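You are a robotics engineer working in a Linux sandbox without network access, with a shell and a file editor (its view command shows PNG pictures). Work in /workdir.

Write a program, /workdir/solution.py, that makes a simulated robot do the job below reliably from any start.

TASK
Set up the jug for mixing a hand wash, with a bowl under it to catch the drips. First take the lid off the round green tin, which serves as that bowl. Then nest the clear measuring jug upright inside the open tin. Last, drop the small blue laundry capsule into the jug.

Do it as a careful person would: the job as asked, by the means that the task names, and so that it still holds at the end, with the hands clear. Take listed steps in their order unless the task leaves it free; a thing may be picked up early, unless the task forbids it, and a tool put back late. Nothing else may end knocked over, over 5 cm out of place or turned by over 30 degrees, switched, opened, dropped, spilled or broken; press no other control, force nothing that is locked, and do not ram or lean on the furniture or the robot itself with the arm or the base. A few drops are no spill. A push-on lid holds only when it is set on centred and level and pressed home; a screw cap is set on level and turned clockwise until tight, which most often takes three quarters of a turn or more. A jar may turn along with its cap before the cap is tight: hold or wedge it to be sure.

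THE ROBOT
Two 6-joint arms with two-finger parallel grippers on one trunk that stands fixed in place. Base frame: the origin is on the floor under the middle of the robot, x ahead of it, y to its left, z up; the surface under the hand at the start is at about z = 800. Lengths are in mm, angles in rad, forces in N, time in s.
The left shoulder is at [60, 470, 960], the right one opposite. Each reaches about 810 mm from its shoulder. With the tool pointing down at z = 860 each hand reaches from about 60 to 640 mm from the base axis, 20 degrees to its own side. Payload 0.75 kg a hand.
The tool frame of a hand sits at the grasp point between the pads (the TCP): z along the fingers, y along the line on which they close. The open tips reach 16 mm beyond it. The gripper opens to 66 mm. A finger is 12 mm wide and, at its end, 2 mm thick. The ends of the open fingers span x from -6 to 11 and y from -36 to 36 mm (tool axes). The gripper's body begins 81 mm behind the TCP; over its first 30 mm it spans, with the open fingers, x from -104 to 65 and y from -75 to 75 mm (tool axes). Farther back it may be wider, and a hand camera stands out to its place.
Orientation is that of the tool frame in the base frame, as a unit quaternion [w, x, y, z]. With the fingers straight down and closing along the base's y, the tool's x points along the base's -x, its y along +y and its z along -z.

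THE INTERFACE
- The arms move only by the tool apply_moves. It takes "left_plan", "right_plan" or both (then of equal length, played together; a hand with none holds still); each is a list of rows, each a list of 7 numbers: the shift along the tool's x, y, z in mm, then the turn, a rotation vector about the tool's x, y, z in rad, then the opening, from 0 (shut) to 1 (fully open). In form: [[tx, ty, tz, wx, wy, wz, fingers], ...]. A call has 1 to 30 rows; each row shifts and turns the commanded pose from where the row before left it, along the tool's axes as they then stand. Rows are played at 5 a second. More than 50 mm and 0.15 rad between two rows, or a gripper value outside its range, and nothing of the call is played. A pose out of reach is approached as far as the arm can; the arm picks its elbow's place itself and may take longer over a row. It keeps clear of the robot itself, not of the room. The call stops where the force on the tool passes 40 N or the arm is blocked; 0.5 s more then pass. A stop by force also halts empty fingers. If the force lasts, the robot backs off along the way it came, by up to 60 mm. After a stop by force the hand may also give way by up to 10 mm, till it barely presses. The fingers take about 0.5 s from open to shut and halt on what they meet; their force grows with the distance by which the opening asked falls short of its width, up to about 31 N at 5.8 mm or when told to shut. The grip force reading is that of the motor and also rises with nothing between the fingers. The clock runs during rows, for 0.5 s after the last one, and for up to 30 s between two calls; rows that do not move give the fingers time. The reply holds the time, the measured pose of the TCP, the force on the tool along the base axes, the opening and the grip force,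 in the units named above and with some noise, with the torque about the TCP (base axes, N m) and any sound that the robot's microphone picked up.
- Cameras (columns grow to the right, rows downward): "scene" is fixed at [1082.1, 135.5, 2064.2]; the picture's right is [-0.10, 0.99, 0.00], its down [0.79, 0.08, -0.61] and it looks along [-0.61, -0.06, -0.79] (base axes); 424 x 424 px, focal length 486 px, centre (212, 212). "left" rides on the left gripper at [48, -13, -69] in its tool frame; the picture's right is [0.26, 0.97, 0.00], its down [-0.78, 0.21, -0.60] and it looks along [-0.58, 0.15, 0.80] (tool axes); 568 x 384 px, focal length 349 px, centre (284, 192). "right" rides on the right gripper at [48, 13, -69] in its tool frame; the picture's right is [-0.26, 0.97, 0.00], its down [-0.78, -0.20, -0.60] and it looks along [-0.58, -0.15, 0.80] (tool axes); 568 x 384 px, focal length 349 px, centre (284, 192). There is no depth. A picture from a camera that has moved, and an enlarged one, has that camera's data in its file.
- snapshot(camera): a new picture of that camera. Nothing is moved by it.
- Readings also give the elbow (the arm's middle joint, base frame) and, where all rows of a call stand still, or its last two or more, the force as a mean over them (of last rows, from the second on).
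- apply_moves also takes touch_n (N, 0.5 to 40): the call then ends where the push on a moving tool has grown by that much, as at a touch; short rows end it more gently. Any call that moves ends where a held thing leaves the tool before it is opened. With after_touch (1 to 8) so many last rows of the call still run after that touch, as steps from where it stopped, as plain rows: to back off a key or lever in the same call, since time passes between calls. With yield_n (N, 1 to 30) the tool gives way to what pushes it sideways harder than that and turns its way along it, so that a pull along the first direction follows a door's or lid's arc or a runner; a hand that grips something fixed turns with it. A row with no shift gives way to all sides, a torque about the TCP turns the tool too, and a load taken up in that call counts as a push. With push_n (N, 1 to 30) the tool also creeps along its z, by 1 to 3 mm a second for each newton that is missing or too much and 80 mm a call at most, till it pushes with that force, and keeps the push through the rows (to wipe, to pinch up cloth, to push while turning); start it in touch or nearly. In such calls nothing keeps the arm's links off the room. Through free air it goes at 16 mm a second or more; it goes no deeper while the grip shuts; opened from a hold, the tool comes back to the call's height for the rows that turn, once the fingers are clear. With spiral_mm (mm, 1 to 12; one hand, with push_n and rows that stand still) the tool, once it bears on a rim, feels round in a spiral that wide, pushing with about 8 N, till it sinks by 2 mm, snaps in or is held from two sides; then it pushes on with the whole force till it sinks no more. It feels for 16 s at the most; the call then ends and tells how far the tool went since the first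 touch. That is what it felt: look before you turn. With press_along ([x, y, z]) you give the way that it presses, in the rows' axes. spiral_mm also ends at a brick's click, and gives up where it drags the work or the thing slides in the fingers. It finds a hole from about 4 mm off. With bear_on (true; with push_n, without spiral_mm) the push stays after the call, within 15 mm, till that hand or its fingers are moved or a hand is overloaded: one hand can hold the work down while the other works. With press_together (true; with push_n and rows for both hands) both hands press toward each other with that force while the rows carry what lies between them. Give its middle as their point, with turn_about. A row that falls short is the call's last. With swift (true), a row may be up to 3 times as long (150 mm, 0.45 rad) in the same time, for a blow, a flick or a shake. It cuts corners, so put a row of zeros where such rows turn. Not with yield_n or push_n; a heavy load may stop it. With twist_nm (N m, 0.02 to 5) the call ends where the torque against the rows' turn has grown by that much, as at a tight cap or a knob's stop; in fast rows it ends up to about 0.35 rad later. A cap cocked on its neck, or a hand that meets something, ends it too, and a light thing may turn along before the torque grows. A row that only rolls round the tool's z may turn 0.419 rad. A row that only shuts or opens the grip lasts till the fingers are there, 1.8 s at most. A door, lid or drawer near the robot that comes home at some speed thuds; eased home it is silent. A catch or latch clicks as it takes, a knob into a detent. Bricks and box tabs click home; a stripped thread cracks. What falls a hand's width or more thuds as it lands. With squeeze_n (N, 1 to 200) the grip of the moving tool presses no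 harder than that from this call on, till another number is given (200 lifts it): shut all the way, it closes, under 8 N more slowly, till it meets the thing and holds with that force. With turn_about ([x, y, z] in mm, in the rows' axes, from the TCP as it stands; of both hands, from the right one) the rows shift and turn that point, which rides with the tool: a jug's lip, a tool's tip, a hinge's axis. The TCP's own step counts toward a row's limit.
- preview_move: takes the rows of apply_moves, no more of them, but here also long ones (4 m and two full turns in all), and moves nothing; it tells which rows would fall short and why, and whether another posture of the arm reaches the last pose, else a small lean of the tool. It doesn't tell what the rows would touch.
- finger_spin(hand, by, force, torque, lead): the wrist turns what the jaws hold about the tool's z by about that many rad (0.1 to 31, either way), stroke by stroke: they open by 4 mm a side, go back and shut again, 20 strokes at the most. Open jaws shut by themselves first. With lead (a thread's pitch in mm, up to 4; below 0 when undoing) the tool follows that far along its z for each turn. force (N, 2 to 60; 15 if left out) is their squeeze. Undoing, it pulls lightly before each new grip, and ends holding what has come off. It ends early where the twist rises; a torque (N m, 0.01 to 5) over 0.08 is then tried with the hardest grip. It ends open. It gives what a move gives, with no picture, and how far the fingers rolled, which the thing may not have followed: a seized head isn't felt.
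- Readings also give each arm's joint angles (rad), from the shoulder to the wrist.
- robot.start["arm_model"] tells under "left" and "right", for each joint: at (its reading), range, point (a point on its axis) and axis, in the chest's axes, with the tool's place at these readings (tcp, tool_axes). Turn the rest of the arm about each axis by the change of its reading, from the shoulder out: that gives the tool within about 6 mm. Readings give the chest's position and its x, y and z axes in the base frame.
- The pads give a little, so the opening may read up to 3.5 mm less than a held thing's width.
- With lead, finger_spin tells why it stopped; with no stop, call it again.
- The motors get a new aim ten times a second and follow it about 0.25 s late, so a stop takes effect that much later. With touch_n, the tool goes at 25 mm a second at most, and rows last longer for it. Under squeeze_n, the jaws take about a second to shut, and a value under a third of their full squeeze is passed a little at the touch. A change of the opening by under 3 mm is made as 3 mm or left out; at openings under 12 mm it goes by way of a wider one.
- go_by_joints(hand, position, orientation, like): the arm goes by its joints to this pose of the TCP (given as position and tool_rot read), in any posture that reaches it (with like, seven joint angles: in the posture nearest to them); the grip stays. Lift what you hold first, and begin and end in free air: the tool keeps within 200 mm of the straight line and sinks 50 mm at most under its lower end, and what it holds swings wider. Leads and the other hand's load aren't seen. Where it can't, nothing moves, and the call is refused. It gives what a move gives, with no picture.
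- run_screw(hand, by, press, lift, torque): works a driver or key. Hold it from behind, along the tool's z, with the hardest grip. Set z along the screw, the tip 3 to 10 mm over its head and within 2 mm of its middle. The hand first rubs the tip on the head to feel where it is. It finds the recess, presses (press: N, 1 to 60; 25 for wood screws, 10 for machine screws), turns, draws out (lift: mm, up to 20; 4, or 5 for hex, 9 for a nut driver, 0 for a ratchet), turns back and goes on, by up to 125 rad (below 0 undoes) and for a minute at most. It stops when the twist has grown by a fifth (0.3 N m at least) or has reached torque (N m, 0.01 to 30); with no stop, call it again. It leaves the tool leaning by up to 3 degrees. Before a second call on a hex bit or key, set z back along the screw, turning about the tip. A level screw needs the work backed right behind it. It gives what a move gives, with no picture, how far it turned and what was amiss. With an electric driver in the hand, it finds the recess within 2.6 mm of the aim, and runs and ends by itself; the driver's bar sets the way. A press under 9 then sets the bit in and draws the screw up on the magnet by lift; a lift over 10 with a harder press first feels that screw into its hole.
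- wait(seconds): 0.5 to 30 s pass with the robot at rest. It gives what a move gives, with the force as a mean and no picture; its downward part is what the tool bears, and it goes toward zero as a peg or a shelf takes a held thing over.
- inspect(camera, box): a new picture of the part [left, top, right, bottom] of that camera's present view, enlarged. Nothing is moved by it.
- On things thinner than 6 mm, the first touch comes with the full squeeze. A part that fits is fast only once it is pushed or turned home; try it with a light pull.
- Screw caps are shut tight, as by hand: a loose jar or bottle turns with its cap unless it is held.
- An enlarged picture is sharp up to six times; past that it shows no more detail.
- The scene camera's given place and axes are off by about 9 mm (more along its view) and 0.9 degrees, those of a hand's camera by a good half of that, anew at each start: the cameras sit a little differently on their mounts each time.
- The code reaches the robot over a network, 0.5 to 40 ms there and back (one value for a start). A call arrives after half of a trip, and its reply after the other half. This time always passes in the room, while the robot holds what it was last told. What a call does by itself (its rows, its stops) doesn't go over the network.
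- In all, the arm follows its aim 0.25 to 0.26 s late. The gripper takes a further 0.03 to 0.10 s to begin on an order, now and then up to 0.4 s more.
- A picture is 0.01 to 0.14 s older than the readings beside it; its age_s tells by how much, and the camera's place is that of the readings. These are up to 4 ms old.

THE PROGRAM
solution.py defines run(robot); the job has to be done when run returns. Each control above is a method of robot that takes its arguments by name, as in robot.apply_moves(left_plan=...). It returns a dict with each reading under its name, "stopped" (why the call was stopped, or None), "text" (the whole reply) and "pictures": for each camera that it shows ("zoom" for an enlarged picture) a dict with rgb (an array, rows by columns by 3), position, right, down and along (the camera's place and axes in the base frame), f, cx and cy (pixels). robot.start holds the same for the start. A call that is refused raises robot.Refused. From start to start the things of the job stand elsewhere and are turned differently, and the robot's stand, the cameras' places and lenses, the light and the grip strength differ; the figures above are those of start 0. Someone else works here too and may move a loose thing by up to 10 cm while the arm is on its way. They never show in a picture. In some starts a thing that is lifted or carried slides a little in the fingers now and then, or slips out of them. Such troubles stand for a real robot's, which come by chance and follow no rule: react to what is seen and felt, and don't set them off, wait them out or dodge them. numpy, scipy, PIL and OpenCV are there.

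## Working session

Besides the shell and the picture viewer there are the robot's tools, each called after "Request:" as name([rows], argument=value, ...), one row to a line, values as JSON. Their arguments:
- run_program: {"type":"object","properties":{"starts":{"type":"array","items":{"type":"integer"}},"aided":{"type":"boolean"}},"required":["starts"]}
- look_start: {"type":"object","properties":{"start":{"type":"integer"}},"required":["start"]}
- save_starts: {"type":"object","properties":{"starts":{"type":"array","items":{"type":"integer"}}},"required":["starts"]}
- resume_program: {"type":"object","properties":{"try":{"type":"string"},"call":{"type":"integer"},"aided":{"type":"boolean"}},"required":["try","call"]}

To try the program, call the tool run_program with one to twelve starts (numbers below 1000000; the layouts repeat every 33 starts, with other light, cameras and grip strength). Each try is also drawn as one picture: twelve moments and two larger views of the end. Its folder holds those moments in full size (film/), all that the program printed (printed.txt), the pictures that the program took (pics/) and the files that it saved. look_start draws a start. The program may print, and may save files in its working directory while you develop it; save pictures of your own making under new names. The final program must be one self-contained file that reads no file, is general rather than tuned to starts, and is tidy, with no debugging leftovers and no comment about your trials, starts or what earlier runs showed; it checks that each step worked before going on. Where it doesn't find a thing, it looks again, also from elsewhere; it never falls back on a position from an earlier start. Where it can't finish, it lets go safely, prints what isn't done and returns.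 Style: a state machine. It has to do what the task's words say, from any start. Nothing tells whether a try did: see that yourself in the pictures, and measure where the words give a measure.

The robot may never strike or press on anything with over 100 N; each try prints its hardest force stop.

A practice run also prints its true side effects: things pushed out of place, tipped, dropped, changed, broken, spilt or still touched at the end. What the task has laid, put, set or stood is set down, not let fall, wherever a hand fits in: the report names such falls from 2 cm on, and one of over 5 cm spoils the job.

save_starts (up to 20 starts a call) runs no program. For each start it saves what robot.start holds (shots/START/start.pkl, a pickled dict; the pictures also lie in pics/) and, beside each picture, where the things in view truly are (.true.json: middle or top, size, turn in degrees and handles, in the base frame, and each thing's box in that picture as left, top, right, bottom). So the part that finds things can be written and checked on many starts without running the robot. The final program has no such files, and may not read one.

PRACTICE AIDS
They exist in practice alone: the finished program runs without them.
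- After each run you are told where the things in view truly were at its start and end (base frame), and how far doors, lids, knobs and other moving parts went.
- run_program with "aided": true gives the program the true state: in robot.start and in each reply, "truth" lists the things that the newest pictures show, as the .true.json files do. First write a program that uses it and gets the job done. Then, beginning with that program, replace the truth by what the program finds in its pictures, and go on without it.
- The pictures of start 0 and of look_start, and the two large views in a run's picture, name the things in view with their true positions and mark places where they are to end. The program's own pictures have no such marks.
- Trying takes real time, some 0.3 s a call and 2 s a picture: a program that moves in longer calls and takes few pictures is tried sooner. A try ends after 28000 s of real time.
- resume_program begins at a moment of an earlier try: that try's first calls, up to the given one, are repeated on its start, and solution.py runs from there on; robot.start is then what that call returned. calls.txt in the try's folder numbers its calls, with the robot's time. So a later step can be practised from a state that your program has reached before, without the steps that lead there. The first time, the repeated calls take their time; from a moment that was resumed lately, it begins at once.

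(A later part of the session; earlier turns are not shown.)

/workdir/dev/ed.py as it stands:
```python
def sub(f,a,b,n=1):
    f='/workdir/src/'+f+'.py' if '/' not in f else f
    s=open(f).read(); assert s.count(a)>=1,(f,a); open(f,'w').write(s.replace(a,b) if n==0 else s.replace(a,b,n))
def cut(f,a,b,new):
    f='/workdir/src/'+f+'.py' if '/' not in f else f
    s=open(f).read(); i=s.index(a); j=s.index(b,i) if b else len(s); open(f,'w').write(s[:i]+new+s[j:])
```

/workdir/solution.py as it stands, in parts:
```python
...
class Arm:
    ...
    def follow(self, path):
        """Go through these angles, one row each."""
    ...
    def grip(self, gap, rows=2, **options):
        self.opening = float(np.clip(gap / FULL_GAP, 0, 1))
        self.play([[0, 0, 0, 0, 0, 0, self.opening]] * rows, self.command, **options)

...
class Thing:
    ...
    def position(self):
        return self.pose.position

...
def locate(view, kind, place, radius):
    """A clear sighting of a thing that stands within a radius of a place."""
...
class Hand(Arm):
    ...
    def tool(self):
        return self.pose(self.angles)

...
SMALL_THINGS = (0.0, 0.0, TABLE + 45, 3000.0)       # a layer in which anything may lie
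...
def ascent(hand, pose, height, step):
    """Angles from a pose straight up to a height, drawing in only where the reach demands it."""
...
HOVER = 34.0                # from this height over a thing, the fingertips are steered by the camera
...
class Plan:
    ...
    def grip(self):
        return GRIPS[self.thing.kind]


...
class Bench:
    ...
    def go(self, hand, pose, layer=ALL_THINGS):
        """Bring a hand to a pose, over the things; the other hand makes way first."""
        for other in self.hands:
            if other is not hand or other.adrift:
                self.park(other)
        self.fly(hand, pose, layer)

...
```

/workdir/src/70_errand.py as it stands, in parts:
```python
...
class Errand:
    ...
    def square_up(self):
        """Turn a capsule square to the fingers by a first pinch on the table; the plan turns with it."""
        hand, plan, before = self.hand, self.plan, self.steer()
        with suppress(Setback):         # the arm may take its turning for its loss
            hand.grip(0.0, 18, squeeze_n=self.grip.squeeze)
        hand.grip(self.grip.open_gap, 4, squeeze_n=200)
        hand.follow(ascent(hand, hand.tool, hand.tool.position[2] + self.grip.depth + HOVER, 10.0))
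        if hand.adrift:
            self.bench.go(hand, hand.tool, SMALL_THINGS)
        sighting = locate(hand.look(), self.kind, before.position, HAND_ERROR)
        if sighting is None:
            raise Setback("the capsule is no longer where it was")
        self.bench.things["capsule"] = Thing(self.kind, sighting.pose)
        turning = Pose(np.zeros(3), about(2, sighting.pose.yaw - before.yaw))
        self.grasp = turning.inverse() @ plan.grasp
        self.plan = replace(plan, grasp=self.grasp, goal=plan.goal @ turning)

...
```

```bash
cd /workdir && cat > /tmp/x.py <<'EOF'
from ed import *
sub('70_errand', """        hand.follow(ascent(hand, hand.tool, hand.tool.position[2] + self.grip.depth + HOVER, 10.0))
        sighting = locate(""", """        hand.follow(ascent(hand, hand.tool, hand.tool.position[2] + self.grip.depth + HOVER, 10.0))
        if hand.adrift:
            self.bench.go(hand, hand.tool, SMALL_THINGS)
        sighting = locate(""")
EOF
cd dev && python3 - < /tmp/x.py && cd .. && grep -n "adrift" src/70_errand.py && cat src/*.py > solution.py && cp solution.py bak/v8.py && python3 -c "import solution"
```

```text
89:        if hand.adrift:
```

Request:
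run_program(starts=[306,216], aided=true)

```text
start 306: the program ran to its end; ended at 363 s after 208 calls; force stops 0; side effects: none; picture: runs/043_start306/film.png
truly, at the start (base frame, mm): mending tin middle [370.0, 13.0, 830.0], turned -90.0 degrees; measuring jug middle [441.0, 264.0, 872.0], turned 120.0 degrees; laundry capsule middle [492.0, -10.0, 809.0], turned 72.0 degrees; lid middle [370.0, 13.0, 863.0], turned -90.0 degrees; thread spool middle [470.0, 413.0, 821.0], turned -90.0 degrees; chevron reflector middle [554.0, -380.0, 800.0], its own corners [[527.0, -342.0, 800.0], [527.0, -418.0, 800.0], [590.0, -380.0, 800.0], [590.0, -380.0, 800.0]], 100% lying open
truly, at the end (base frame, mm): mending tin middle [371.0, 12.0, 830.0], turned -90.0 degrees; measuring jug middle [363.0, 28.0, 876.0], turned 113.0 degrees; laundry capsule middle [362.0, 29.0, 817.0], turned 107.0 degrees; lint roller middle [310.0, -750.0, 826.0], turned -78.0 degrees
truly, parts that move: dial turns from 0 (shut) to 355 (open) degrees: 0 at the start, 0 to 0 on the way, 0 at the end
RELAY: the capsule is no longer where it was
NEST_JUG: the tin is not under the jug

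start 216: the program ran to its end; ended at 381 s after 223 calls; force stops 0; side effects: none; picture: runs/043_start216/film.png
truly, at the start (base frame, mm): mending tin middle [420.0, -146.0, 830.0], turned -90.0 degrees; measuring jug middle [449.0, 112.0, 872.0], turned -153.0 degrees; laundry capsule middle [532.0, -123.0, 809.0], turned -118.0 degrees; lid middle [420.0, -146.0, 863.0], turned -90.0 degrees; thread spool middle [520.0, 254.0, 821.0], turned -90.0 degrees
truly, at the end (base frame, mm): mending tin middle [420.0, -146.0, 830.0], turned -90.0 degrees; measuring jug middle [405.0, -147.0, 876.0], turned -175.0 degrees; laundry capsule middle [434.0, -131.0, 817.0], turned 137.0 degrees; lint roller middle [360.0, -600.0, 826.0], turned -78.0 degrees; ruler middle [460.0, -600.0, 801.0], turned -94.0 degrees; lid middle [476.0, -338.0, 817.0], turned -96.0 degrees; pencil middle [520.0, -580.0, 804.0], turned -81.0 degrees; linen spray bottle trigger middle [620.0, -729.0, 980.0], turned to -0.0 degrees (shut 0.0, open 20.0)
truly, parts that move: dial turns from 0 (shut) to 355 (open) degrees: 0 at the start, 0 to 0 on the way, 0 at the end; linen spray bottle trigger turns from 0 (shut) to 20 (open) degrees: -0 at the start, -0 to -0 on the way, -0 at the end
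```

```bash
cd /workdir && for r in runs/*_start306; do echo $r; cat $r/printed.txt | head -8; done; ls runs/043_start306/pics | head -200 | tr '\n' ' '; echo; cat dev/pm.py; sed -n 1,210p runs/043_start306/calls.txt | cut -c1-150
```

```text
runs/026_start306
RELAY: the right arm stopped: stopped in row 4 (right hand): the held thing left the tool; the commanded pose is now the measured one
RECOVER: the capsule is not in the fingers
NEST_JUG: the tin is not under the jug
NEST_JUG: the tin is not under the jug
NEST_JUG: the tin is not under the jug
DROP_CAPSULE: the capsule is out of reach
runs/027_start306
RELAY: the right arm is at the end of its reach
NEST_JUG: the tin is not under the jug
NEST_JUG: the tin is not under the jug
DROP_CAPSULE: the jug is no longer where it was
DROP_CAPSULE: the jug is no longer where it was
runs/028_start306
RELAY: the right arm stopped: stopped in row 6 (right hand): the held thing left the tool; the commanded pose is now the measured one
runs/033_start306
runs/038_start306
NEST_JUG: the jug is no longer where it was
runs/042_start306
RELAY: the hand has met something on its way down to the capsule
runs/043_start306
RELAY: the capsule is no longer where it was
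NEST_JUG: the tin is not under the jug
000_left.json 000_left.png 000_right.json 000_right.png 000_scene.json 000_scene.png 006_left.json 006_left.png 012_right.json 012_right.png 016_scene.json 016_scene.png 018_left.json 018_left.png 021_left.json 021_left.png 023_left.json 023_left.png 027_right.json 027_right.png 031_right.json 031_right.png 033_right.json 033_right.png 036_right.json 036_right.png 038_right.json 038_right.png 042_right.json 042_right.png 044_right.json 044_right.png 046_right.json 046_right.png 049_right.json 049_right.png 066_right.json 066_right.png 068_right.json 068_right.png 072_left.json 072_left.png 075_left.json 075_left.png 081_right.json 081_right.png 083_right.json 083_right.png 085_right.json 085_right.png 087_right.json 087_right.png 097_right.json 097_right.png 103_right.json 103_right.png 105_right.json 105_right.png 109_left.json 109_left.png 111_left.json 111_left.png 115_left.json 115_left.png 117_left.json 117_left.png 119_left.json 119_left.png 121_left.json 121_left.png 125_left.json 125_left.png 127_left.json 127_left.png 129_left.json 129_left.png 132_left.json 132_left.png 134_left.json 134_left.png 136_left.json 136_left.png 138_left.json 138_left.png 142_left.json 142_left.png 155_right.json 155_right.png 158_right.json 158_right.png 161_left.json 161_left.png 164_left.json 164_left.png 167_left.json 167_left.png 169_left.json 169_left.png 171_left.json 171_left.png 173_left.json 173_left.png 177_left.json 177_left.png 179_left.json 179_left.png 181_left.json 181_left.png 183_left.json 183_left.png 185_left.json 185_left.png 188_left.json 188_left.png 190_left.json 190_left.png 191_left.json 191_left.png 205_right.json 205_right.png 207_right.json 207_right.png 211_left.json 211_left.png 214_left.json 214_left.png 216_left.json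 216_left.png 218_left.json 218_left.png 220_left.json 220_left.png 222_left.json 222_left.png 224_left.json 224_left.png 228_left.json 228_left.png 230_left.json 230_left.png 239_right.json 239_right.png 241_right.json 241_right.png 
import cv2,numpy as np,sys,glob
run,cols,w=sys.argv[1],int(sys.argv[2]),int(sys.argv[3]); n=sys.argv[4:]
im=[cv2.resize(cv2.imread(glob.glob(f'/workdir/runs/{run}/pics/{int(k):03d}_*.png')[0]),(w,w*384//568),interpolation=cv2.INTER_AREA) for k in n]
im=[(255*(i/255.)**.75).astype(np.uint8) for i in im]
for i,k in zip(im,n): cv2.putText(i,k,(4,20),0,.7,(0,255,255),2)
im+=[im[0]*0]*(-len(im)%cols)
cv2.imwrite('/workdir/v/a.png',np.vstack([np.hstack(im[i:i+cols]) for i in range(0,len(im),cols)]))
1 0.8 s apply_moves
2 2.6 s go_by_joints
3 3.5 s apply_moves
4 6.1 s apply_moves
5 6.1 s snapshot
6 6.8 s apply_moves
7 7.7 s go_by_joints
8 8.7 s apply_moves
9 11.2 s apply_moves
10 11.2 s snapshot
11 13.9 s apply_moves
12 16.4 s apply_moves
13 16.5 s snapshot
14 21.4 s apply_moves
15 21.4 s snapshot
16 25.9 s apply_moves
17 25.9 s snapshot
18 30.0 s apply_moves
19 30.0 s snapshot
20 35.2 s apply_moves
21 38.4 s apply_moves
22 38.4 s snapshot
23 41.7 s apply_moves
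24 42.9 s apply_moves
25 42.9 s snapshot
26 45.1 s apply_moves
27 45.1 s snapshot
28 47.1 s apply_moves
29 47.2 s snapshot
30 48.5 s apply_moves
31 48.5 s snapshot
32 51.0 s apply_moves
33 52.8 s apply_moves
34 52.8 s snapshot
35 54.8 s apply_moves
36 54.9 s snapshot
37 57.1 s apply_moves
38 57.1 s snapshot
39 60.4 s apply_moves
40 60.4 s snapshot
41 64.0 s apply_moves
42 64.7 s apply_moves
43 65.5 s apply_moves
44 66.2 s apply_moves
45 66.9 s apply_moves
46 67.7 s apply_moves
47 68.5 s apply_moves
48 69.2 s apply_moves
49 70.0 s apply_moves
50 72.3 s apply_moves
51 74.7 s apply_moves
52 75.8 s apply_moves
53 78.8 s apply_moves
54 78.8 s snapshot
55 83.1 s apply_moves
56 83.1 s snapshot
57 89.8 s apply_moves
58 92.7 s apply_moves
59 92.8 s snapshot
60 97.3 s apply_moves
61 97.3 s snapshot
62 105.4 s apply_moves
63 110.5 s apply_moves
64 111.6 s apply_moves
65 111.7 s snapshot
66 113.6 s apply_moves
67 113.6 s snapshot
68 115.4 s apply_moves
69 115.4 s snapshot
70 116.5 s apply_moves
71 116.5 s snapshot
72 120.0 s apply_moves
73 122.0 s apply_moves
74 124.3 s apply_moves
75 127.5 s apply_moves
76 129.7 s go_by_joints
77 134.7 s apply_moves
78 134.8 s snapshot
79 137.2 s apply_moves
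80 139.6 s apply_moves
81 140.5 s apply_moves
82 143.7 s apply_moves
83 143.8 s snapshot
84 147.9 s apply_moves
85 148.0 s snapshot
86 153.9 s apply_moves
87 156.9 s apply_moves
88 156.9 s snapshot
89 161.5 s apply_moves
90 161.5 s snapshot
91 165.0 s apply_moves
92 166.1 s apply_moves
93 166.1 s snapshot
94 168.3 s apply_moves
95 168.3 s snapshot
96 170.7 s apply_moves
97 170.7 s snapshot
98 172.1 s apply_moves
99 172.2 s snapshot
100 174.6 s apply_moves
101 176.3 s apply_moves
102 176.3 s snapshot
103 178.6 s apply_moves
104 178.6 s snapshot
105 181.4 s apply_moves
106 181.4 s snapshot
107 184.5 s apply_moves
108 184.5 s snapshot
109 187.5 s apply_moves
110 187.6 s snapshot
111 190.6 s apply_moves
112 190.6 s snapshot
113 193.7 s apply_moves
114 193.7 s snapshot
115 202.8 s apply_moves
116 203.5 s apply_moves
117 203.6 s snapshot
118 205.2 s apply_moves
119 205.9 s apply_moves
120 206.6 s apply_moves
121 207.4 s apply_moves
122 208.1 s apply_moves
123 208.8 s apply_moves
124 211.2 s apply_moves
125 213.9 s apply_moves
126 215.9 s apply_moves
127 220.1 s apply_moves
128 223.2 s apply_moves
129 223.2 s snapshot
130 227.0 s apply_moves
131 227.0 s snapshot
132 233.9 s apply_moves
133 236.9 s apply_moves
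134 236.9 s snapshot
135 241.2 s apply_moves
136 241.2 s snapshot
137 244.3 s apply_moves
138 245.4 s apply_moves
139 245.4 s snapshot
140 247.8 s apply_moves
141 247.8 s snapshot
142 250.2 s apply_moves
143 250.2 s snapshot
144 251.4 s apply_moves
145 251.4 s snapshot
146 253.8 s apply_moves
147 255.6 s apply_moves
148 255.6 s snapshot
149 258.0 s apply_moves
150 258.1 s snapshot
151 260.9 s apply_moves
152 260.9 s snapshot
153 264.0 s apply_moves
154 264.0 s snapshot
155 267.0 s apply_moves
156 267.0 s snapshot
157 269.8 s apply_moves
158 269.8 s snapshot
159 272.9 s apply_moves
160 272.9 s snapshot
161 273.2 s snapshot
162 275.1 s apply_moves
163 275.9 s apply_moves
164 276.6 s apply_moves
165 277.4 s apply_moves
166 278.1 s apply_moves
167 278.8 s apply_moves
168 279.6 s apply_moves
169 281.9 s apply_moves
170 284.7 s apply_moves
171 286.2 s apply_moves
172 291.0 s apply_moves
173 294.1 s apply_moves
174 294.1 s snapshot
175 297.9 s apply_moves
176 297.9 s snapshot
177 304.6 s apply_moves
178 308.5 s apply_moves
179 308.5 s snapshot
180 311.6 s apply_moves
181 312.8 s apply_moves
182 312.8 s snapshot
183 314.5 s apply_moves
184 314.6 s snapshot
185 316.5 s apply_moves
186 316.5 s snapshot
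187 317.6 s apply_moves
188 317.7 s snapshot
189 318.8 s apply_moves
190 318.8 s snapshot
191 320.0 s apply_moves
192 320.0 s snapshot
193 323.9 s apply_moves
194 325.7 s apply_moves
195 325.7 s snapshot
196 330.7 s apply_moves
197 330.7 s snapshot
198 335.2 s apply_moves
199 337.3 s apply_moves
200 339.3 s apply_moves
201 341.6 s apply_moves
202 343.6 s apply_moves
203 347.9 s apply_moves
204 351.1 s apply_moves
205 351.1 s snapshot
206 355.2 s apply_moves
207 355.2 s snapshot
208 362.6 s apply_moves
```

```bash
cd /workdir && python3 dev/pm.py 043_start306 4 400 81 87 97 103 105 109 111 125 127 129 132 134 136 138 142 158
```

```text
(no output)
```

View /workdir/v/a.png

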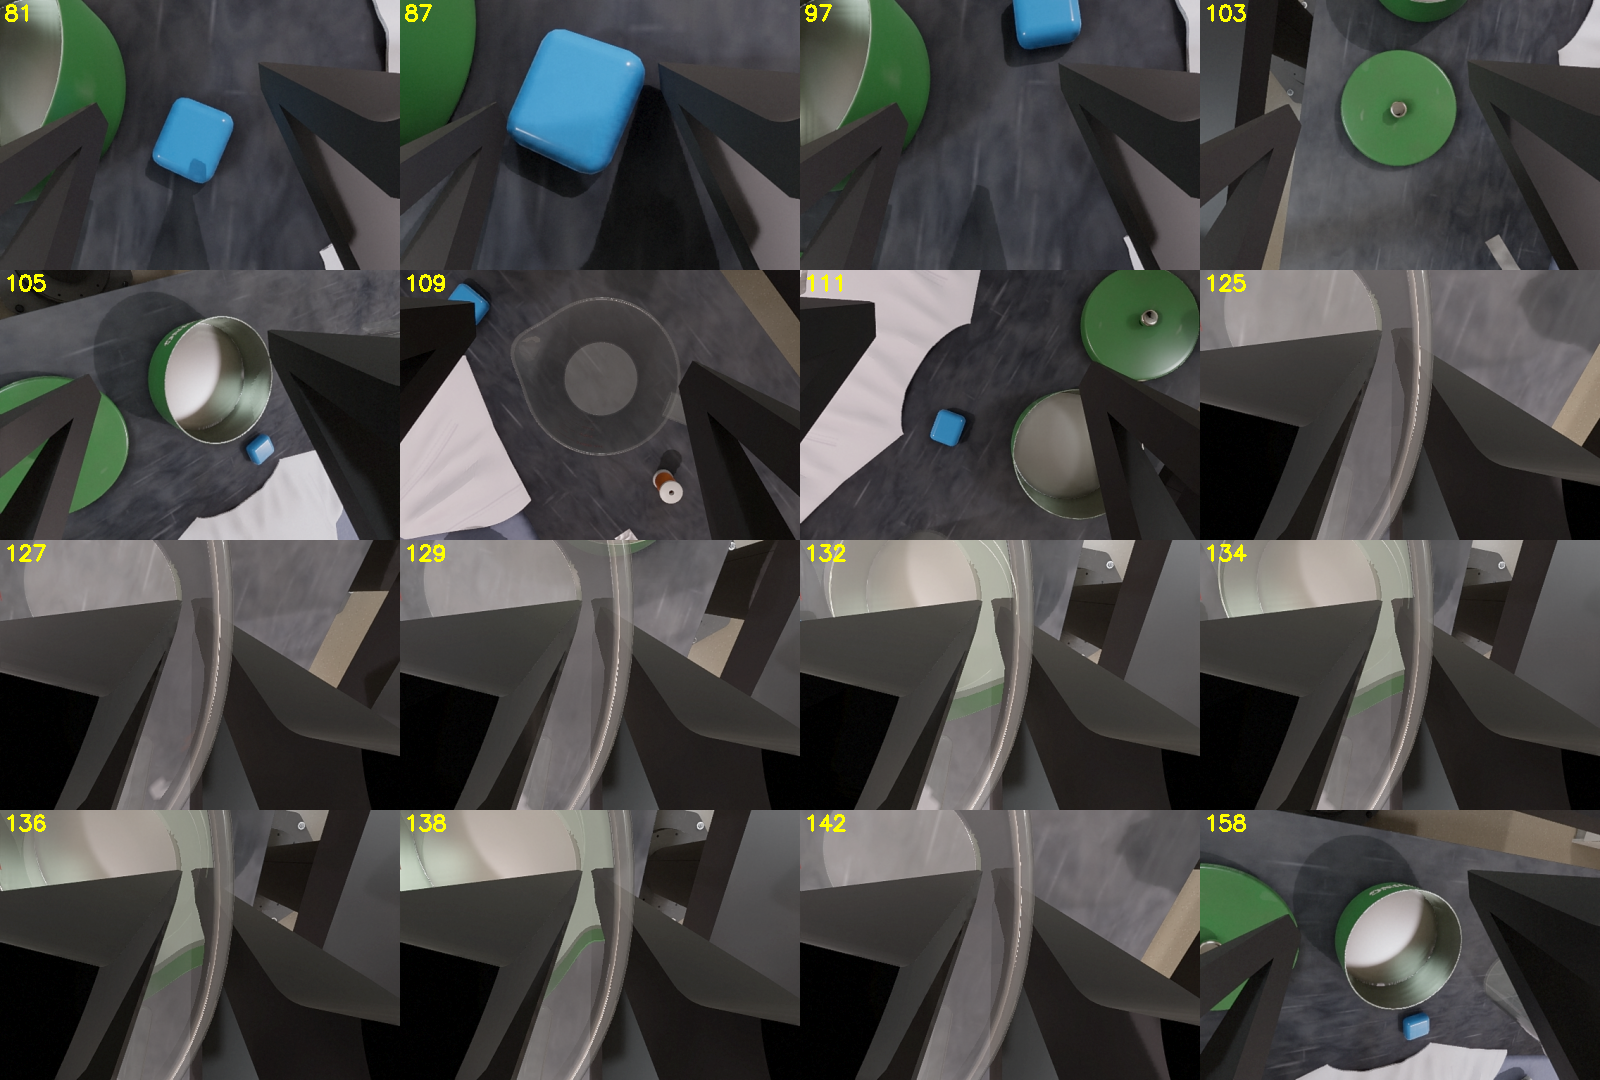

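Request:
run_program(starts=[407,408,409,410,411,412,413,414,415,416,417])

```text
start 407: the program ran to its end; ended at 231 s after 134 calls; force stops 0; side effects: none; picture: runs/044_start407/film.png
truly, at the start (base frame, mm): mending tin middle [370.0, 35.0, 830.0], turned -90.0 degrees; measuring jug middle [303.0, 412.0, 872.0], turned 73.0 degrees; laundry capsule middle [379.0, 162.0, 809.0], turned 166.0 degrees; thread spool middle [470.0, 435.0, 821.0], turned -90.0 degrees; lint roller middle [310.0, -700.0, 826.0], turned -78.0 degrees; ruler middle [410.0, -700.0, 801.0], turned -94.0 degrees; pencil middle [470.0, -680.0, 804.0], turned -81.0 degrees; lid middle [370.0, 35.0, 863.0], turned -90.0 degrees; dial middle [570.0, -640.0, 848.0], turned to 0.0 degrees (shut 0.0, open 355.0)
truly, at the end (base frame, mm): mending tin middle [370.0, 34.0, 830.0], turned -90.0 degrees; measuring jug middle [391.0, 22.0, 876.0], turned -20.0 degrees; laundry capsule middle [360.0, 43.0, 829.0], turned 145.0 degrees; lint roller middle [310.0, -700.0, 826.0], turned -78.0 degrees; ruler middle [410.0, -700.0, 801.0], turned -94.0 degrees; pencil middle [470.0, -680.0, 804.0], turned -81.0 degrees; dial middle [570.0, -640.0, 848.0], turned to 0.0 degrees (shut 0.0, open 355.0)
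truly, parts that move: dial turns from 0 (shut) to 355 (open) degrees: 0 at the start, 0 to 0 on the way, 0 at the end

start 408: the program ran to its end; ended at 238 s after 134 calls; force stops 0; side effects: none; picture: runs/044_start408/film.png
truly, at the start (base frame, mm): mending tin middle [370.0, -83.0, 830.0], turned -90.0 degrees; measuring jug middle [356.0, 220.0, 872.0], turned -79.0 degrees; laundry capsule middle [514.0, 161.0, 809.0], turned 19.0 degrees; thread spool middle [470.0, 317.0, 821.0], turned -90.0 degrees; lid middle [370.0, -83.0, 863.0], turned -90.0 degrees; chevron reflector middle [554.0, -380.0, 800.0], its own corners [[527.0, -342.0, 800.0], [527.0, -418.0, 800.0], [590.0, -380.0, 800.0], [590.0, -380.0, 800.0]], 100% lying open
truly, at the end (base frame, mm): mending tin middle [371.0, -85.0, 830.0], turned -90.0 degrees; measuring jug middle [372.0, -102.0, 876.0], turned -84.0 degrees; laundry capsule middle [354.0, -89.0, 817.0], turned 147.0 degrees; lint roller middle [310.0, -750.0, 826.0], turned -78.0 degrees
truly, parts that move: dial turns from 0 (shut) to 355 (open) degrees: 0 at the start, 0 to 0 on the way, 0 at the end

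start 409: the program ran to its end; ended at 229 s after 139 calls; force stops 0; side effects: none; picture: runs/044_start409/film.png
truly, at the start (base frame, mm): mending tin middle [370.0, -276.0, 830.0], turned -90.0 degrees; measuring jug middle [326.0, 0.0, 872.0], turned 8.0 degrees; laundry capsule middle [525.0, -136.0, 809.0], turned -3.0 degrees; lid middle [370.0, -276.0, 863.0], turned -90.0 degrees; chevron reflector middle [554.0, -330.0, 800.0], its own corners [[527.0, -292.0, 800.0], [527.0, -368.0, 800.0], [590.0, -330.0, 800.0], [590.0, -330.0, 800.0]], 100% lying open
truly, at the end (base frame, mm): mending tin middle [371.0, -277.0, 830.0], turned -90.0 degrees; measuring jug middle [387.0, -284.0, 876.0], turned -33.0 degrees; laundry capsule middle [377.0, -261.0, 829.0], turned -154.0 degrees; lid middle [458.0, -450.0, 817.0], turned -85.0 degrees; lint roller middle [310.0, -700.0, 826.0], turned -78.0 degrees; ruler middle [410.0, -700.0, 801.0], turned -94.0 degrees; pencil middle [470.0, -680.0, 804.0], turned -81.0 degrees; dial middle [570.0, -640.0, 848.0], turned to 0.0 degrees (shut 0.0, open 355.0)
truly, parts that move: dial turns from 0 (shut) to 355 (open) degrees: 0 at the start, 0 to 0 on the way, 0 at the end
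NEST_JUG: the jug is no longer where it was

start 410: the program ran to its end; ended at 264 s after 148 calls; force stops 0; side effects: none; picture: runs/044_start410/film.png
truly, at the start (base frame, mm): mending tin middle [370.0, -204.0, 830.0], turned -90.0 degrees; measuring jug middle [311.0, 135.0, 872.0], turned -162.0 degrees; laundry capsule middle [525.0, -140.0, 809.0], turned 6.0 degrees; lid middle [370.0, -204.0, 863.0], turned -90.0 degrees; thread spool middle [470.0, 196.0, 821.0], turned -90.0 degrees
truly, at the end (base frame, mm): mending tin middle [372.0, -203.0, 830.0], turned -90.0 degrees; measuring jug middle [367.0, -198.0, 876.0], turned 167.0 degrees; laundry capsule middle [377.0, -211.0, 817.0], turned 52.0 degrees; lid middle [426.0, -390.0, 817.0], turned -87.0 degrees; lint roller middle [310.0, -700.0, 826.0], turned -78.0 degrees; ruler middle [410.0, -700.0, 801.0], turned -94.0 degrees; pencil middle [470.0, -680.0, 804.0], turned -81.0 degrees; dial middle [570.0, -640.0, 848.0], turned to 0.0 degrees (shut 0.0, open 355.0)
truly, parts that move: dial turns from 0 (shut) to 355 (open) degrees: 0 at the start, 0 to 0 on the way, 0 at the end
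NEST_JUG: the jug is no longer where it was

start 411: the program ran to its end; ended at 182 s after 119 calls; force stops 0; side effects: none; picture: runs/044_start411/film.png
truly, at the start (base frame, mm): mending tin middle [320.0, -130.0, 830.0], turned -90.0 degrees; measuring jug middle [303.0, 60.0, 872.0], turned 78.0 degrees; laundry capsule middle [471.0, -59.0, 809.0], turned -61.0 degrees; lid middle [320.0, -130.0, 863.0], turned -90.0 degrees; thread spool middle [420.0, 270.0, 821.0], turned -90.0 degrees
truly, at the end (base frame, mm): mending tin middle [320.0, -130.0, 830.0], turned -90.0 degrees; measuring jug middle [316.0, -115.0, 876.0], turned 116.0 degrees; laundry capsule middle [329.0, -131.0, 817.0], turned -139.0 degrees; lid middle [350.0, -327.0, 817.0], turned -82.0 degrees; lint roller middle [260.0, -700.0, 826.0], turned -78.0 degrees; ruler middle [360.0, -700.0, 801.0], turned -94.0 degrees; dial middle [520.0, -640.0, 848.0], turned to 0.0 degrees (shut 0.0, open 355.0); pencil middle [420.0, -680.0, 804.0], turned -81.0 degrees; thread spool middle [420.0, 270.0, 821.0], turned -90.0 degrees; kitchen timer middle [520.0, -640.0, 817.0], turned -102.0 degrees; linen spray bottle trigger middle [520.0, -829.0, 980.0], turned to -0.0 degrees (shut 0.0, open 20.0)
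truly, parts that move: dial turns from 0 (shut) to 355 (open) degrees: 0 at the start, 0 to 0 on the way, 0 at the end; linen spray bottle trigger turns from 0 (shut) to 20 (open) degrees: -0 at the start, -0 to -0 on the way, -0 at the end

start 412: the program ran to its end; ended at 350 s after 189 calls; force stops 0; side effects: none; picture: runs/044_start412/film.png
truly, at the start (base frame, mm): mending tin middle [422.0, -130.0, 830.0], turned -90.0 degrees; measuring jug middle [352.0, 214.0, 872.0], turned -113.0 degrees; laundry capsule middle [530.0, 8.0, 809.0], turned 160.0 degrees; lid middle [422.0, -130.0, 863.0], turned -90.0 degrees; thread spool middle [522.0, 270.0, 821.0], turned -90.0 degrees
truly, at the end (base frame, mm): mending tin middle [422.0, -130.0, 830.0], turned -90.0 degrees; measuring jug middle [414.0, -147.0, 876.0], turned -123.0 degrees; laundry capsule middle [427.0, -143.0, 826.0], turned 26.0 degrees; lid middle [417.0, -333.0, 817.0], turned -96.0 degrees; lint roller middle [310.0, -750.0, 826.0], turned -78.0 degrees; ruler middle [410.0, -750.0, 801.0], turned -94.0 degrees
RELAY: the jug is no longer where it was

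start 413: the program ran to its end; ended at 227 s after 140 calls; force stops 0; side effects: none; picture: runs/044_start413/film.png
truly, at the start (base frame, mm): mending tin middle [370.0, -325.0, 830.0], turned -90.0 degrees; measuring jug middle [322.0, 6.0, 872.0], turned 120.0 degrees; laundry capsule middle [538.0, -150.0, 809.0], turned 76.0 degrees; lid middle [370.0, -325.0, 863.0], turned -90.0 degrees
truly, at the end (base frame, mm): mending tin middle [370.0, -324.0, 830.0], turned -90.0 degrees; measuring jug middle [357.0, -310.0, 876.0], turned 123.0 degrees; laundry capsule middle [383.0, -317.0, 817.0], turned 19.0 degrees; lid middle [369.0, -520.0, 817.0], turned -91.0 degrees; pressing cloth middle [463.0, 699.0, 801.0], its own corners [[296.0, 816.0, 801.0], [299.0, 592.0, 801.0], [619.0, 591.0, 801.0], [616.0, 815.0, 801.0]], 100% lying open
NEST_JUG: the jug is no longer where it was

start 414: the program ran to its end; ended at 459 s after 254 calls; force stops 0; side effects: none; picture: runs/044_start414/film.png
truly, at the start (base frame, mm): mending tin middle [420.0, -146.0, 830.0], turned -90.0 degrees; measuring jug middle [449.0, 112.0, 872.0], turned -153.0 degrees; laundry capsule middle [532.0, -123.0, 809.0], turned -118.0 degrees; lid middle [420.0, -146.0, 863.0], turned -90.0 degrees; thread spool middle [520.0, 254.0, 821.0], turned -90.0 degrees
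truly, at the end (base frame, mm): mending tin middle [419.0, -146.0, 830.0], turned -91.0 degrees; measuring jug middle [389.0, 21.0, 872.0], turned -155.0 degrees; laundry capsule middle [383.0, -146.0, 813.0], turned -13.0 degrees; lint roller middle [360.0, -600.0, 826.0], turned -78.0 degrees; ruler middle [460.0, -600.0, 801.0], turned -94.0 degrees; pencil middle [520.0, -580.0, 804.0], turned -81.0 degrees; lid middle [490.0, -333.0, 817.0], turned -96.0 degrees; linen spray bottle trigger middle [620.0, -729.0, 980.0], turned to -0.0 degrees (shut 0.0, open 20.0)
truly, parts that move: dial turns from 0 (shut) to 355 (open) degrees: 0 at the start, 0 to 0 on the way, 0 at the end; linen spray bottle trigger turns from 0 (shut) to 20 (open) degrees: -0 at the start, -0 to -0 on the way, -0 at the end
RELAY: stopped in row 6 (right hand): the held thing left the tool; the commanded pose is now the measured one
NEST_JUG: the capsule lies in the tin
NEST_JUG: the capsule lies in the tin
NEST_JUG: the capsule lies in the tin
NEST_JUG: the capsule lies in the tin
Not done: nest the jug in the tin.
Not done: drop the capsule into the jug.

start 415: the program ran to its end; ended at 275 s after 150 calls; force stops 0; side effects: none; picture: runs/044_start415/film.png
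truly, at the start (base frame, mm): mending tin middle [370.0, -265.0, 830.0], turned -90.0 degrees; measuring jug middle [330.0, 58.0, 872.0], turned -147.0 degrees; laundry capsule middle [519.0, -98.0, 809.0], turned -97.0 degrees; lid middle [370.0, -265.0, 863.0], turned -90.0 degrees; chevron reflector middle [554.0, -380.0, 800.0], its own corners [[527.0, -342.0, 800.0], [527.0, -418.0, 800.0], [590.0, -380.0, 800.0], [590.0, -380.0, 800.0]], 100% lying open
truly, at the end (base frame, mm): mending tin middle [371.0, -265.0, 830.0], turned -90.0 degrees; measuring jug middle [355.0, -266.0, 876.0], turned -174.0 degrees; laundry capsule middle [378.0, -250.0, 817.0], turned -161.0 degrees; lid middle [430.0, -453.0, 817.0], turned -88.0 degrees; lint roller middle [310.0, -750.0, 826.0], turned -78.0 degrees; ruler middle [410.0, -750.0, 801.0], turned -94.0 degrees
truly, parts that move: dial turns from 0 (shut) to 355 (open) degrees: 0 at the start, 0 to 0 on the way, 0 at the end
NEST_JUG: the jug is no longer where it was

start 416: the program ran to its end; ended at 219 s after 127 calls; force stops 0; side effects: none; picture: runs/044_start416/film.png
truly, at the start (base frame, mm): mending tin middle [370.0, -76.0, 830.0], turned -90.0 degrees; measuring jug middle [353.0, 104.0, 872.0], turned -89.0 degrees; laundry capsule middle [508.0, 12.0, 809.0], turned -7.0 degrees; lid middle [370.0, -76.0, 863.0], turned -90.0 degrees; thread spool middle [470.0, 324.0, 821.0], turned -90.0 degrees
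truly, at the end (base frame, mm): mending tin middle [370.0, -77.0, 830.0], turned -90.0 degrees; measuring jug middle [368.0, -92.0, 876.0], turned -93.0 degrees; laundry capsule middle [378.0, -73.0, 817.0], turned 47.0 degrees; lid middle [438.0, -259.0, 817.0], turned -93.0 degrees

start 417: the program ran to its end; ended at 231 s after 135 calls; force stops 0; side effects: none; picture: runs/044_start417/film.png
truly, at the start (base frame, mm): mending tin middle [370.0, -28.0, 830.0], turned -90.0 degrees; measuring jug middle [363.0, 248.0, 872.0], turned 4.0 degrees; laundry capsule middle [488.0, 139.0, 809.0], turned -76.0 degrees; lid middle [370.0, -28.0, 863.0], turned -90.0 degrees; thread spool middle [470.0, 372.0, 821.0], turned -90.0 degrees; chevron reflector middle [554.0, -430.0, 800.0], its own corners [[527.0, -392.0, 800.0], [527.0, -468.0, 800.0], [590.0, -430.0, 800.0], [590.0, -430.0, 800.0]], 100% lying open
truly, at the end (base frame, mm): mending tin middle [370.0, -29.0, 830.0], turned -89.0 degrees; measuring jug middle [385.0, -36.0, 876.0], turned -10.0 degrees; laundry capsule middle [374.0, -43.0, 817.0], turned -108.0 degrees; thread spool middle [470.0, 372.0, 821.0], turned -90.0 degrees; lid middle [374.0, -223.0, 817.0], turned -108.0 degrees; chevron reflector middle [554.0, -430.0, 800.0], its own corners [[527.0, -392.0, 800.0], [527.0, -468.0, 800.0], [590.0, -430.0, 800.0], [590.0, -430.0, 800.0]], 100% lying open
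```

```bash
cd /workdir; ls runs/044_start414/pics | grep png | tr '\n' ' '; echo; sed -n 55,254p runs/044_start414/calls.txt | cut -c1-150 | paste - - - - | column -t
```

```text
000_left.png 000_right.png 000_scene.png 006_left.png 012_right.png 016_scene.png 018_right.png 022_left.png 026_right.png 029_right.png 032_right.png 035_right.png 037_right.png 039_right.png 043_right.png 045_right.png 048_right.png 050_right.png 067_right.png 070_right.png 074_left.png 078_right.png 081_right.png 087_left.png 089_left.png 091_left.png 093_left.png 097_left.png 099_left.png 101_left.png 115_right.png 117_right.png 120_right.png 122_right.png 124_right.png 127_right.png 129_right.png 134_right.png 136_right.png 138_right.png 140_right.png 145_right.png 146_right.png 148_right.png 150_right.png 152_right.png 162_right.png 164_right.png 167_right.png 169_right.png 171_right.png 173_right.png 176_right.png 180_right.png 182_right.png 184_right.png 186_right.png 191_right.png 192_right.png 194_right.png 196_right.png 198_right.png 201_right.png 204_right.png 206_right.png 208_right.png 225_right.png 227_right.png 230_right.png 233_right.png 235_right.png 237_right.png 239_right.png 242_right.png 246_right.png 253_right.png 256_right.png 258_right.png 260_scene.png 262_left.png 265_right.png 267_right.png 270_right.png 272_right.png 274_right.png 276_right.png 278_right.png 281_right.png 283_right.png 285_right.png 287_right.png 289_right.png 291_right.png bash: column: command not found
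```

View /workdir/runs/044_start414/film.png

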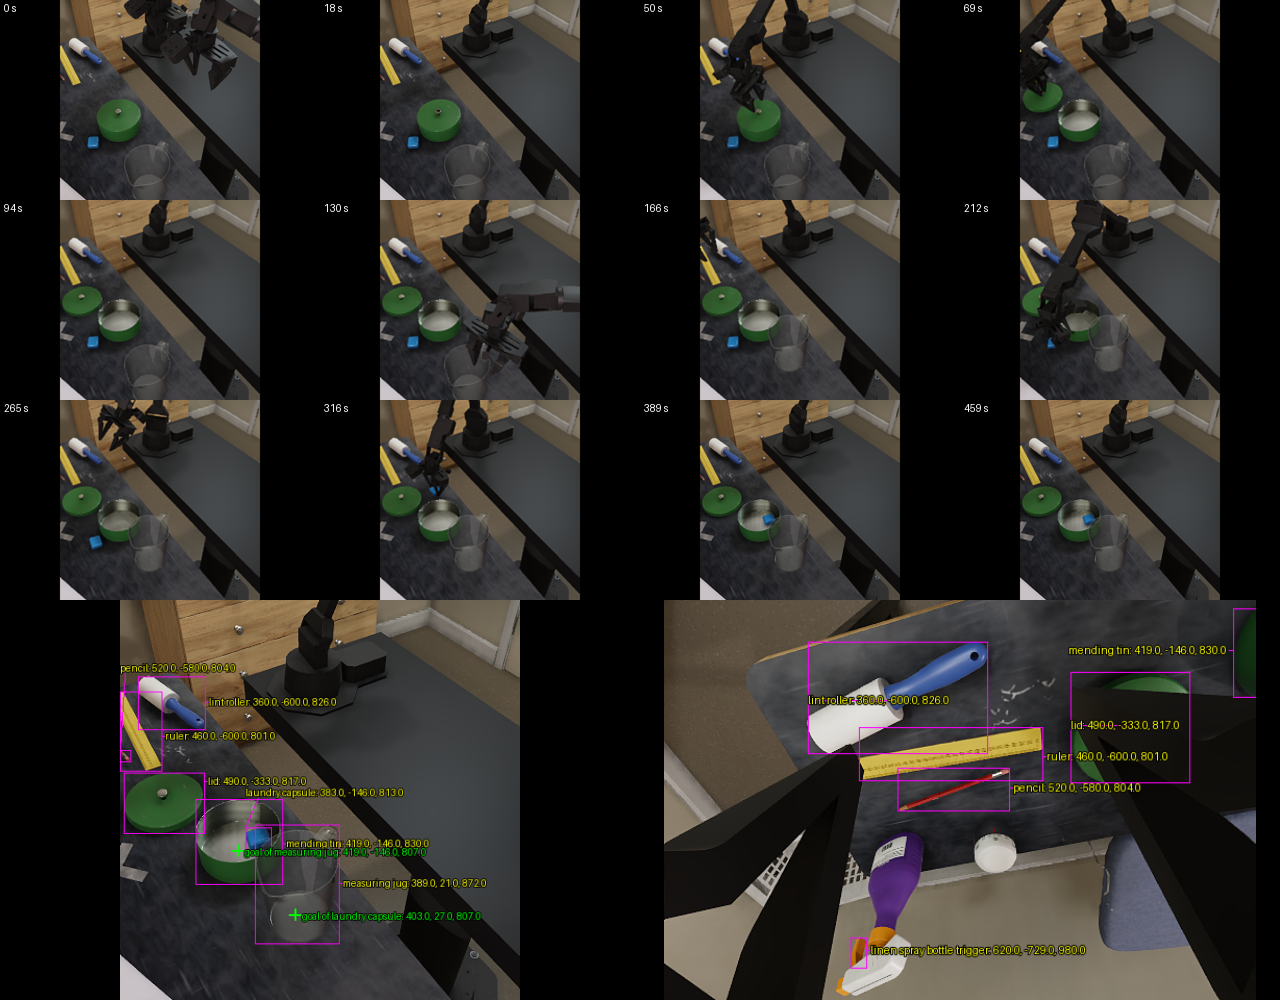

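```bash
cd /workdir && python3 dev/pm.py 044_start414 6 300 134 140 145 146 148 150 152 162 176 180 186 191 192 194 196 198 201 204 206 208 225 227 230 233 235 237 239 242 246 253 256 258 265 267 270 272; sed -n 95,225p runs/044_start414/calls.txt | cut -c1-150 | paste - - - - - -
```

```text
95 170.3 s snapshot	96 176.4 s apply_moves	97 176.4 s snapshot	98 180.3 s apply_moves	99 180.3 s snapshot	100 185.5 s apply_moves
101 185.6 s snapshot	102 188.1 s apply_moves	103 188.1 s snapshot	104 190.7 s apply_moves	105 190.8 s snapshot	106 196.6 s apply_moves
107 201.3 s apply_moves	108 202.4 s apply_moves	109 202.4 s snapshot	110 204.3 s apply_moves	111 204.3 s snapshot	112 206.2 s apply_moves
113 206.2 s snapshot	114 207.2 s apply_moves	115 207.2 s snapshot	116 212.1 s apply_moves	117 213.8 s apply_moves	118 216.2 s apply_moves
119 216.2 s snapshot	120 216.7 s snapshot	121 218.0 s apply_moves	122 218.0 s snapshot	123 219.8 s apply_moves	124 219.8 s snapshot
125 220.8 s apply_moves	126 220.9 s snapshot	127 223.8 s apply_moves	128 225.8 s apply_moves	129 228.1 s apply_moves	130 230.1 s apply_moves
131 233.2 s apply_moves	132 235.7 s go_by_joints	133 241.1 s apply_moves	134 241.1 s snapshot	135 244.9 s apply_moves	136 244.9 s snapshot
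137 251.2 s apply_moves	138 251.2 s snapshot	139 254.7 s apply_moves	140 254.7 s snapshot	141 259.9 s apply_moves	142 259.9 s snapshot
143 262.3 s apply_moves	144 262.4 s snapshot	145 265.1 s apply_moves	146 265.1 s snapshot	147 270.9 s apply_moves	148 272.0 s apply_moves
149 273.0 s apply_moves	150 273.0 s snapshot	151 274.8 s apply_moves	152 274.8 s snapshot	153 276.6 s apply_moves	154 276.6 s snapshot
155 277.7 s apply_moves	156 277.7 s snapshot	157 283.3 s apply_moves	158 285.2 s apply_moves	159 287.6 s apply_moves	160 287.6 s snapshot
161 288.1 s snapshot	162 289.4 s apply_moves	163 289.4 s snapshot	164 291.2 s apply_moves	165 291.2 s snapshot	166 292.4 s apply_moves
167 292.4 s snapshot	168 295.8 s apply_moves	169 297.6 s apply_moves	170 297.6 s snapshot	171 299.7 s apply_moves	172 299.7 s snapshot
173 302.3 s apply_moves	174 302.3 s snapshot	175 305.1 s apply_moves	176 305.1 s snapshot	177 308.2 s apply_moves	178 309.0 s apply_moves
179 309.7 s apply_moves	180 310.4 s apply_moves	181 311.1 s apply_moves	182 311.9 s apply_moves	183 312.6 s apply_moves	184 313.3 s apply_moves
185 314.1 s apply_moves	186 314.8 s apply_moves	187 316.3 s apply_moves	188 318.7 s apply_moves	189 321.1 s apply_moves	190 326.8 s apply_moves
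191 327.5 s apply_moves	192 327.6 s snapshot	193 331.9 s apply_moves	194 331.9 s snapshot	195 336.8 s apply_moves	196 336.8 s snapshot
197 340.2 s apply_moves	198 341.3 s apply_moves	199 341.4 s snapshot	200 343.2 s apply_moves	201 343.2 s snapshot	202 344.9 s apply_moves
203 344.9 s snapshot	204 346.1 s apply_moves	205 346.1 s snapshot	206 349.5 s apply_moves	207 351.2 s apply_moves	208 351.2 s snapshot
209 357.0 s apply_moves	210 358.3 s apply_moves	211 358.4 s snapshot	212 362.2 s apply_moves	213 364.3 s apply_moves	214 365.9 s apply_moves
215 368.2 s apply_moves	216 370.2 s apply_moves	217 374.7 s apply_moves	218 374.7 s snapshot	219 378.4 s apply_moves	220 378.4 s snapshot
221 383.9 s apply_moves	222 383.9 s snapshot	223 388.6 s apply_moves	224 388.6 s snapshot	225 393.4 s apply_moves	
```

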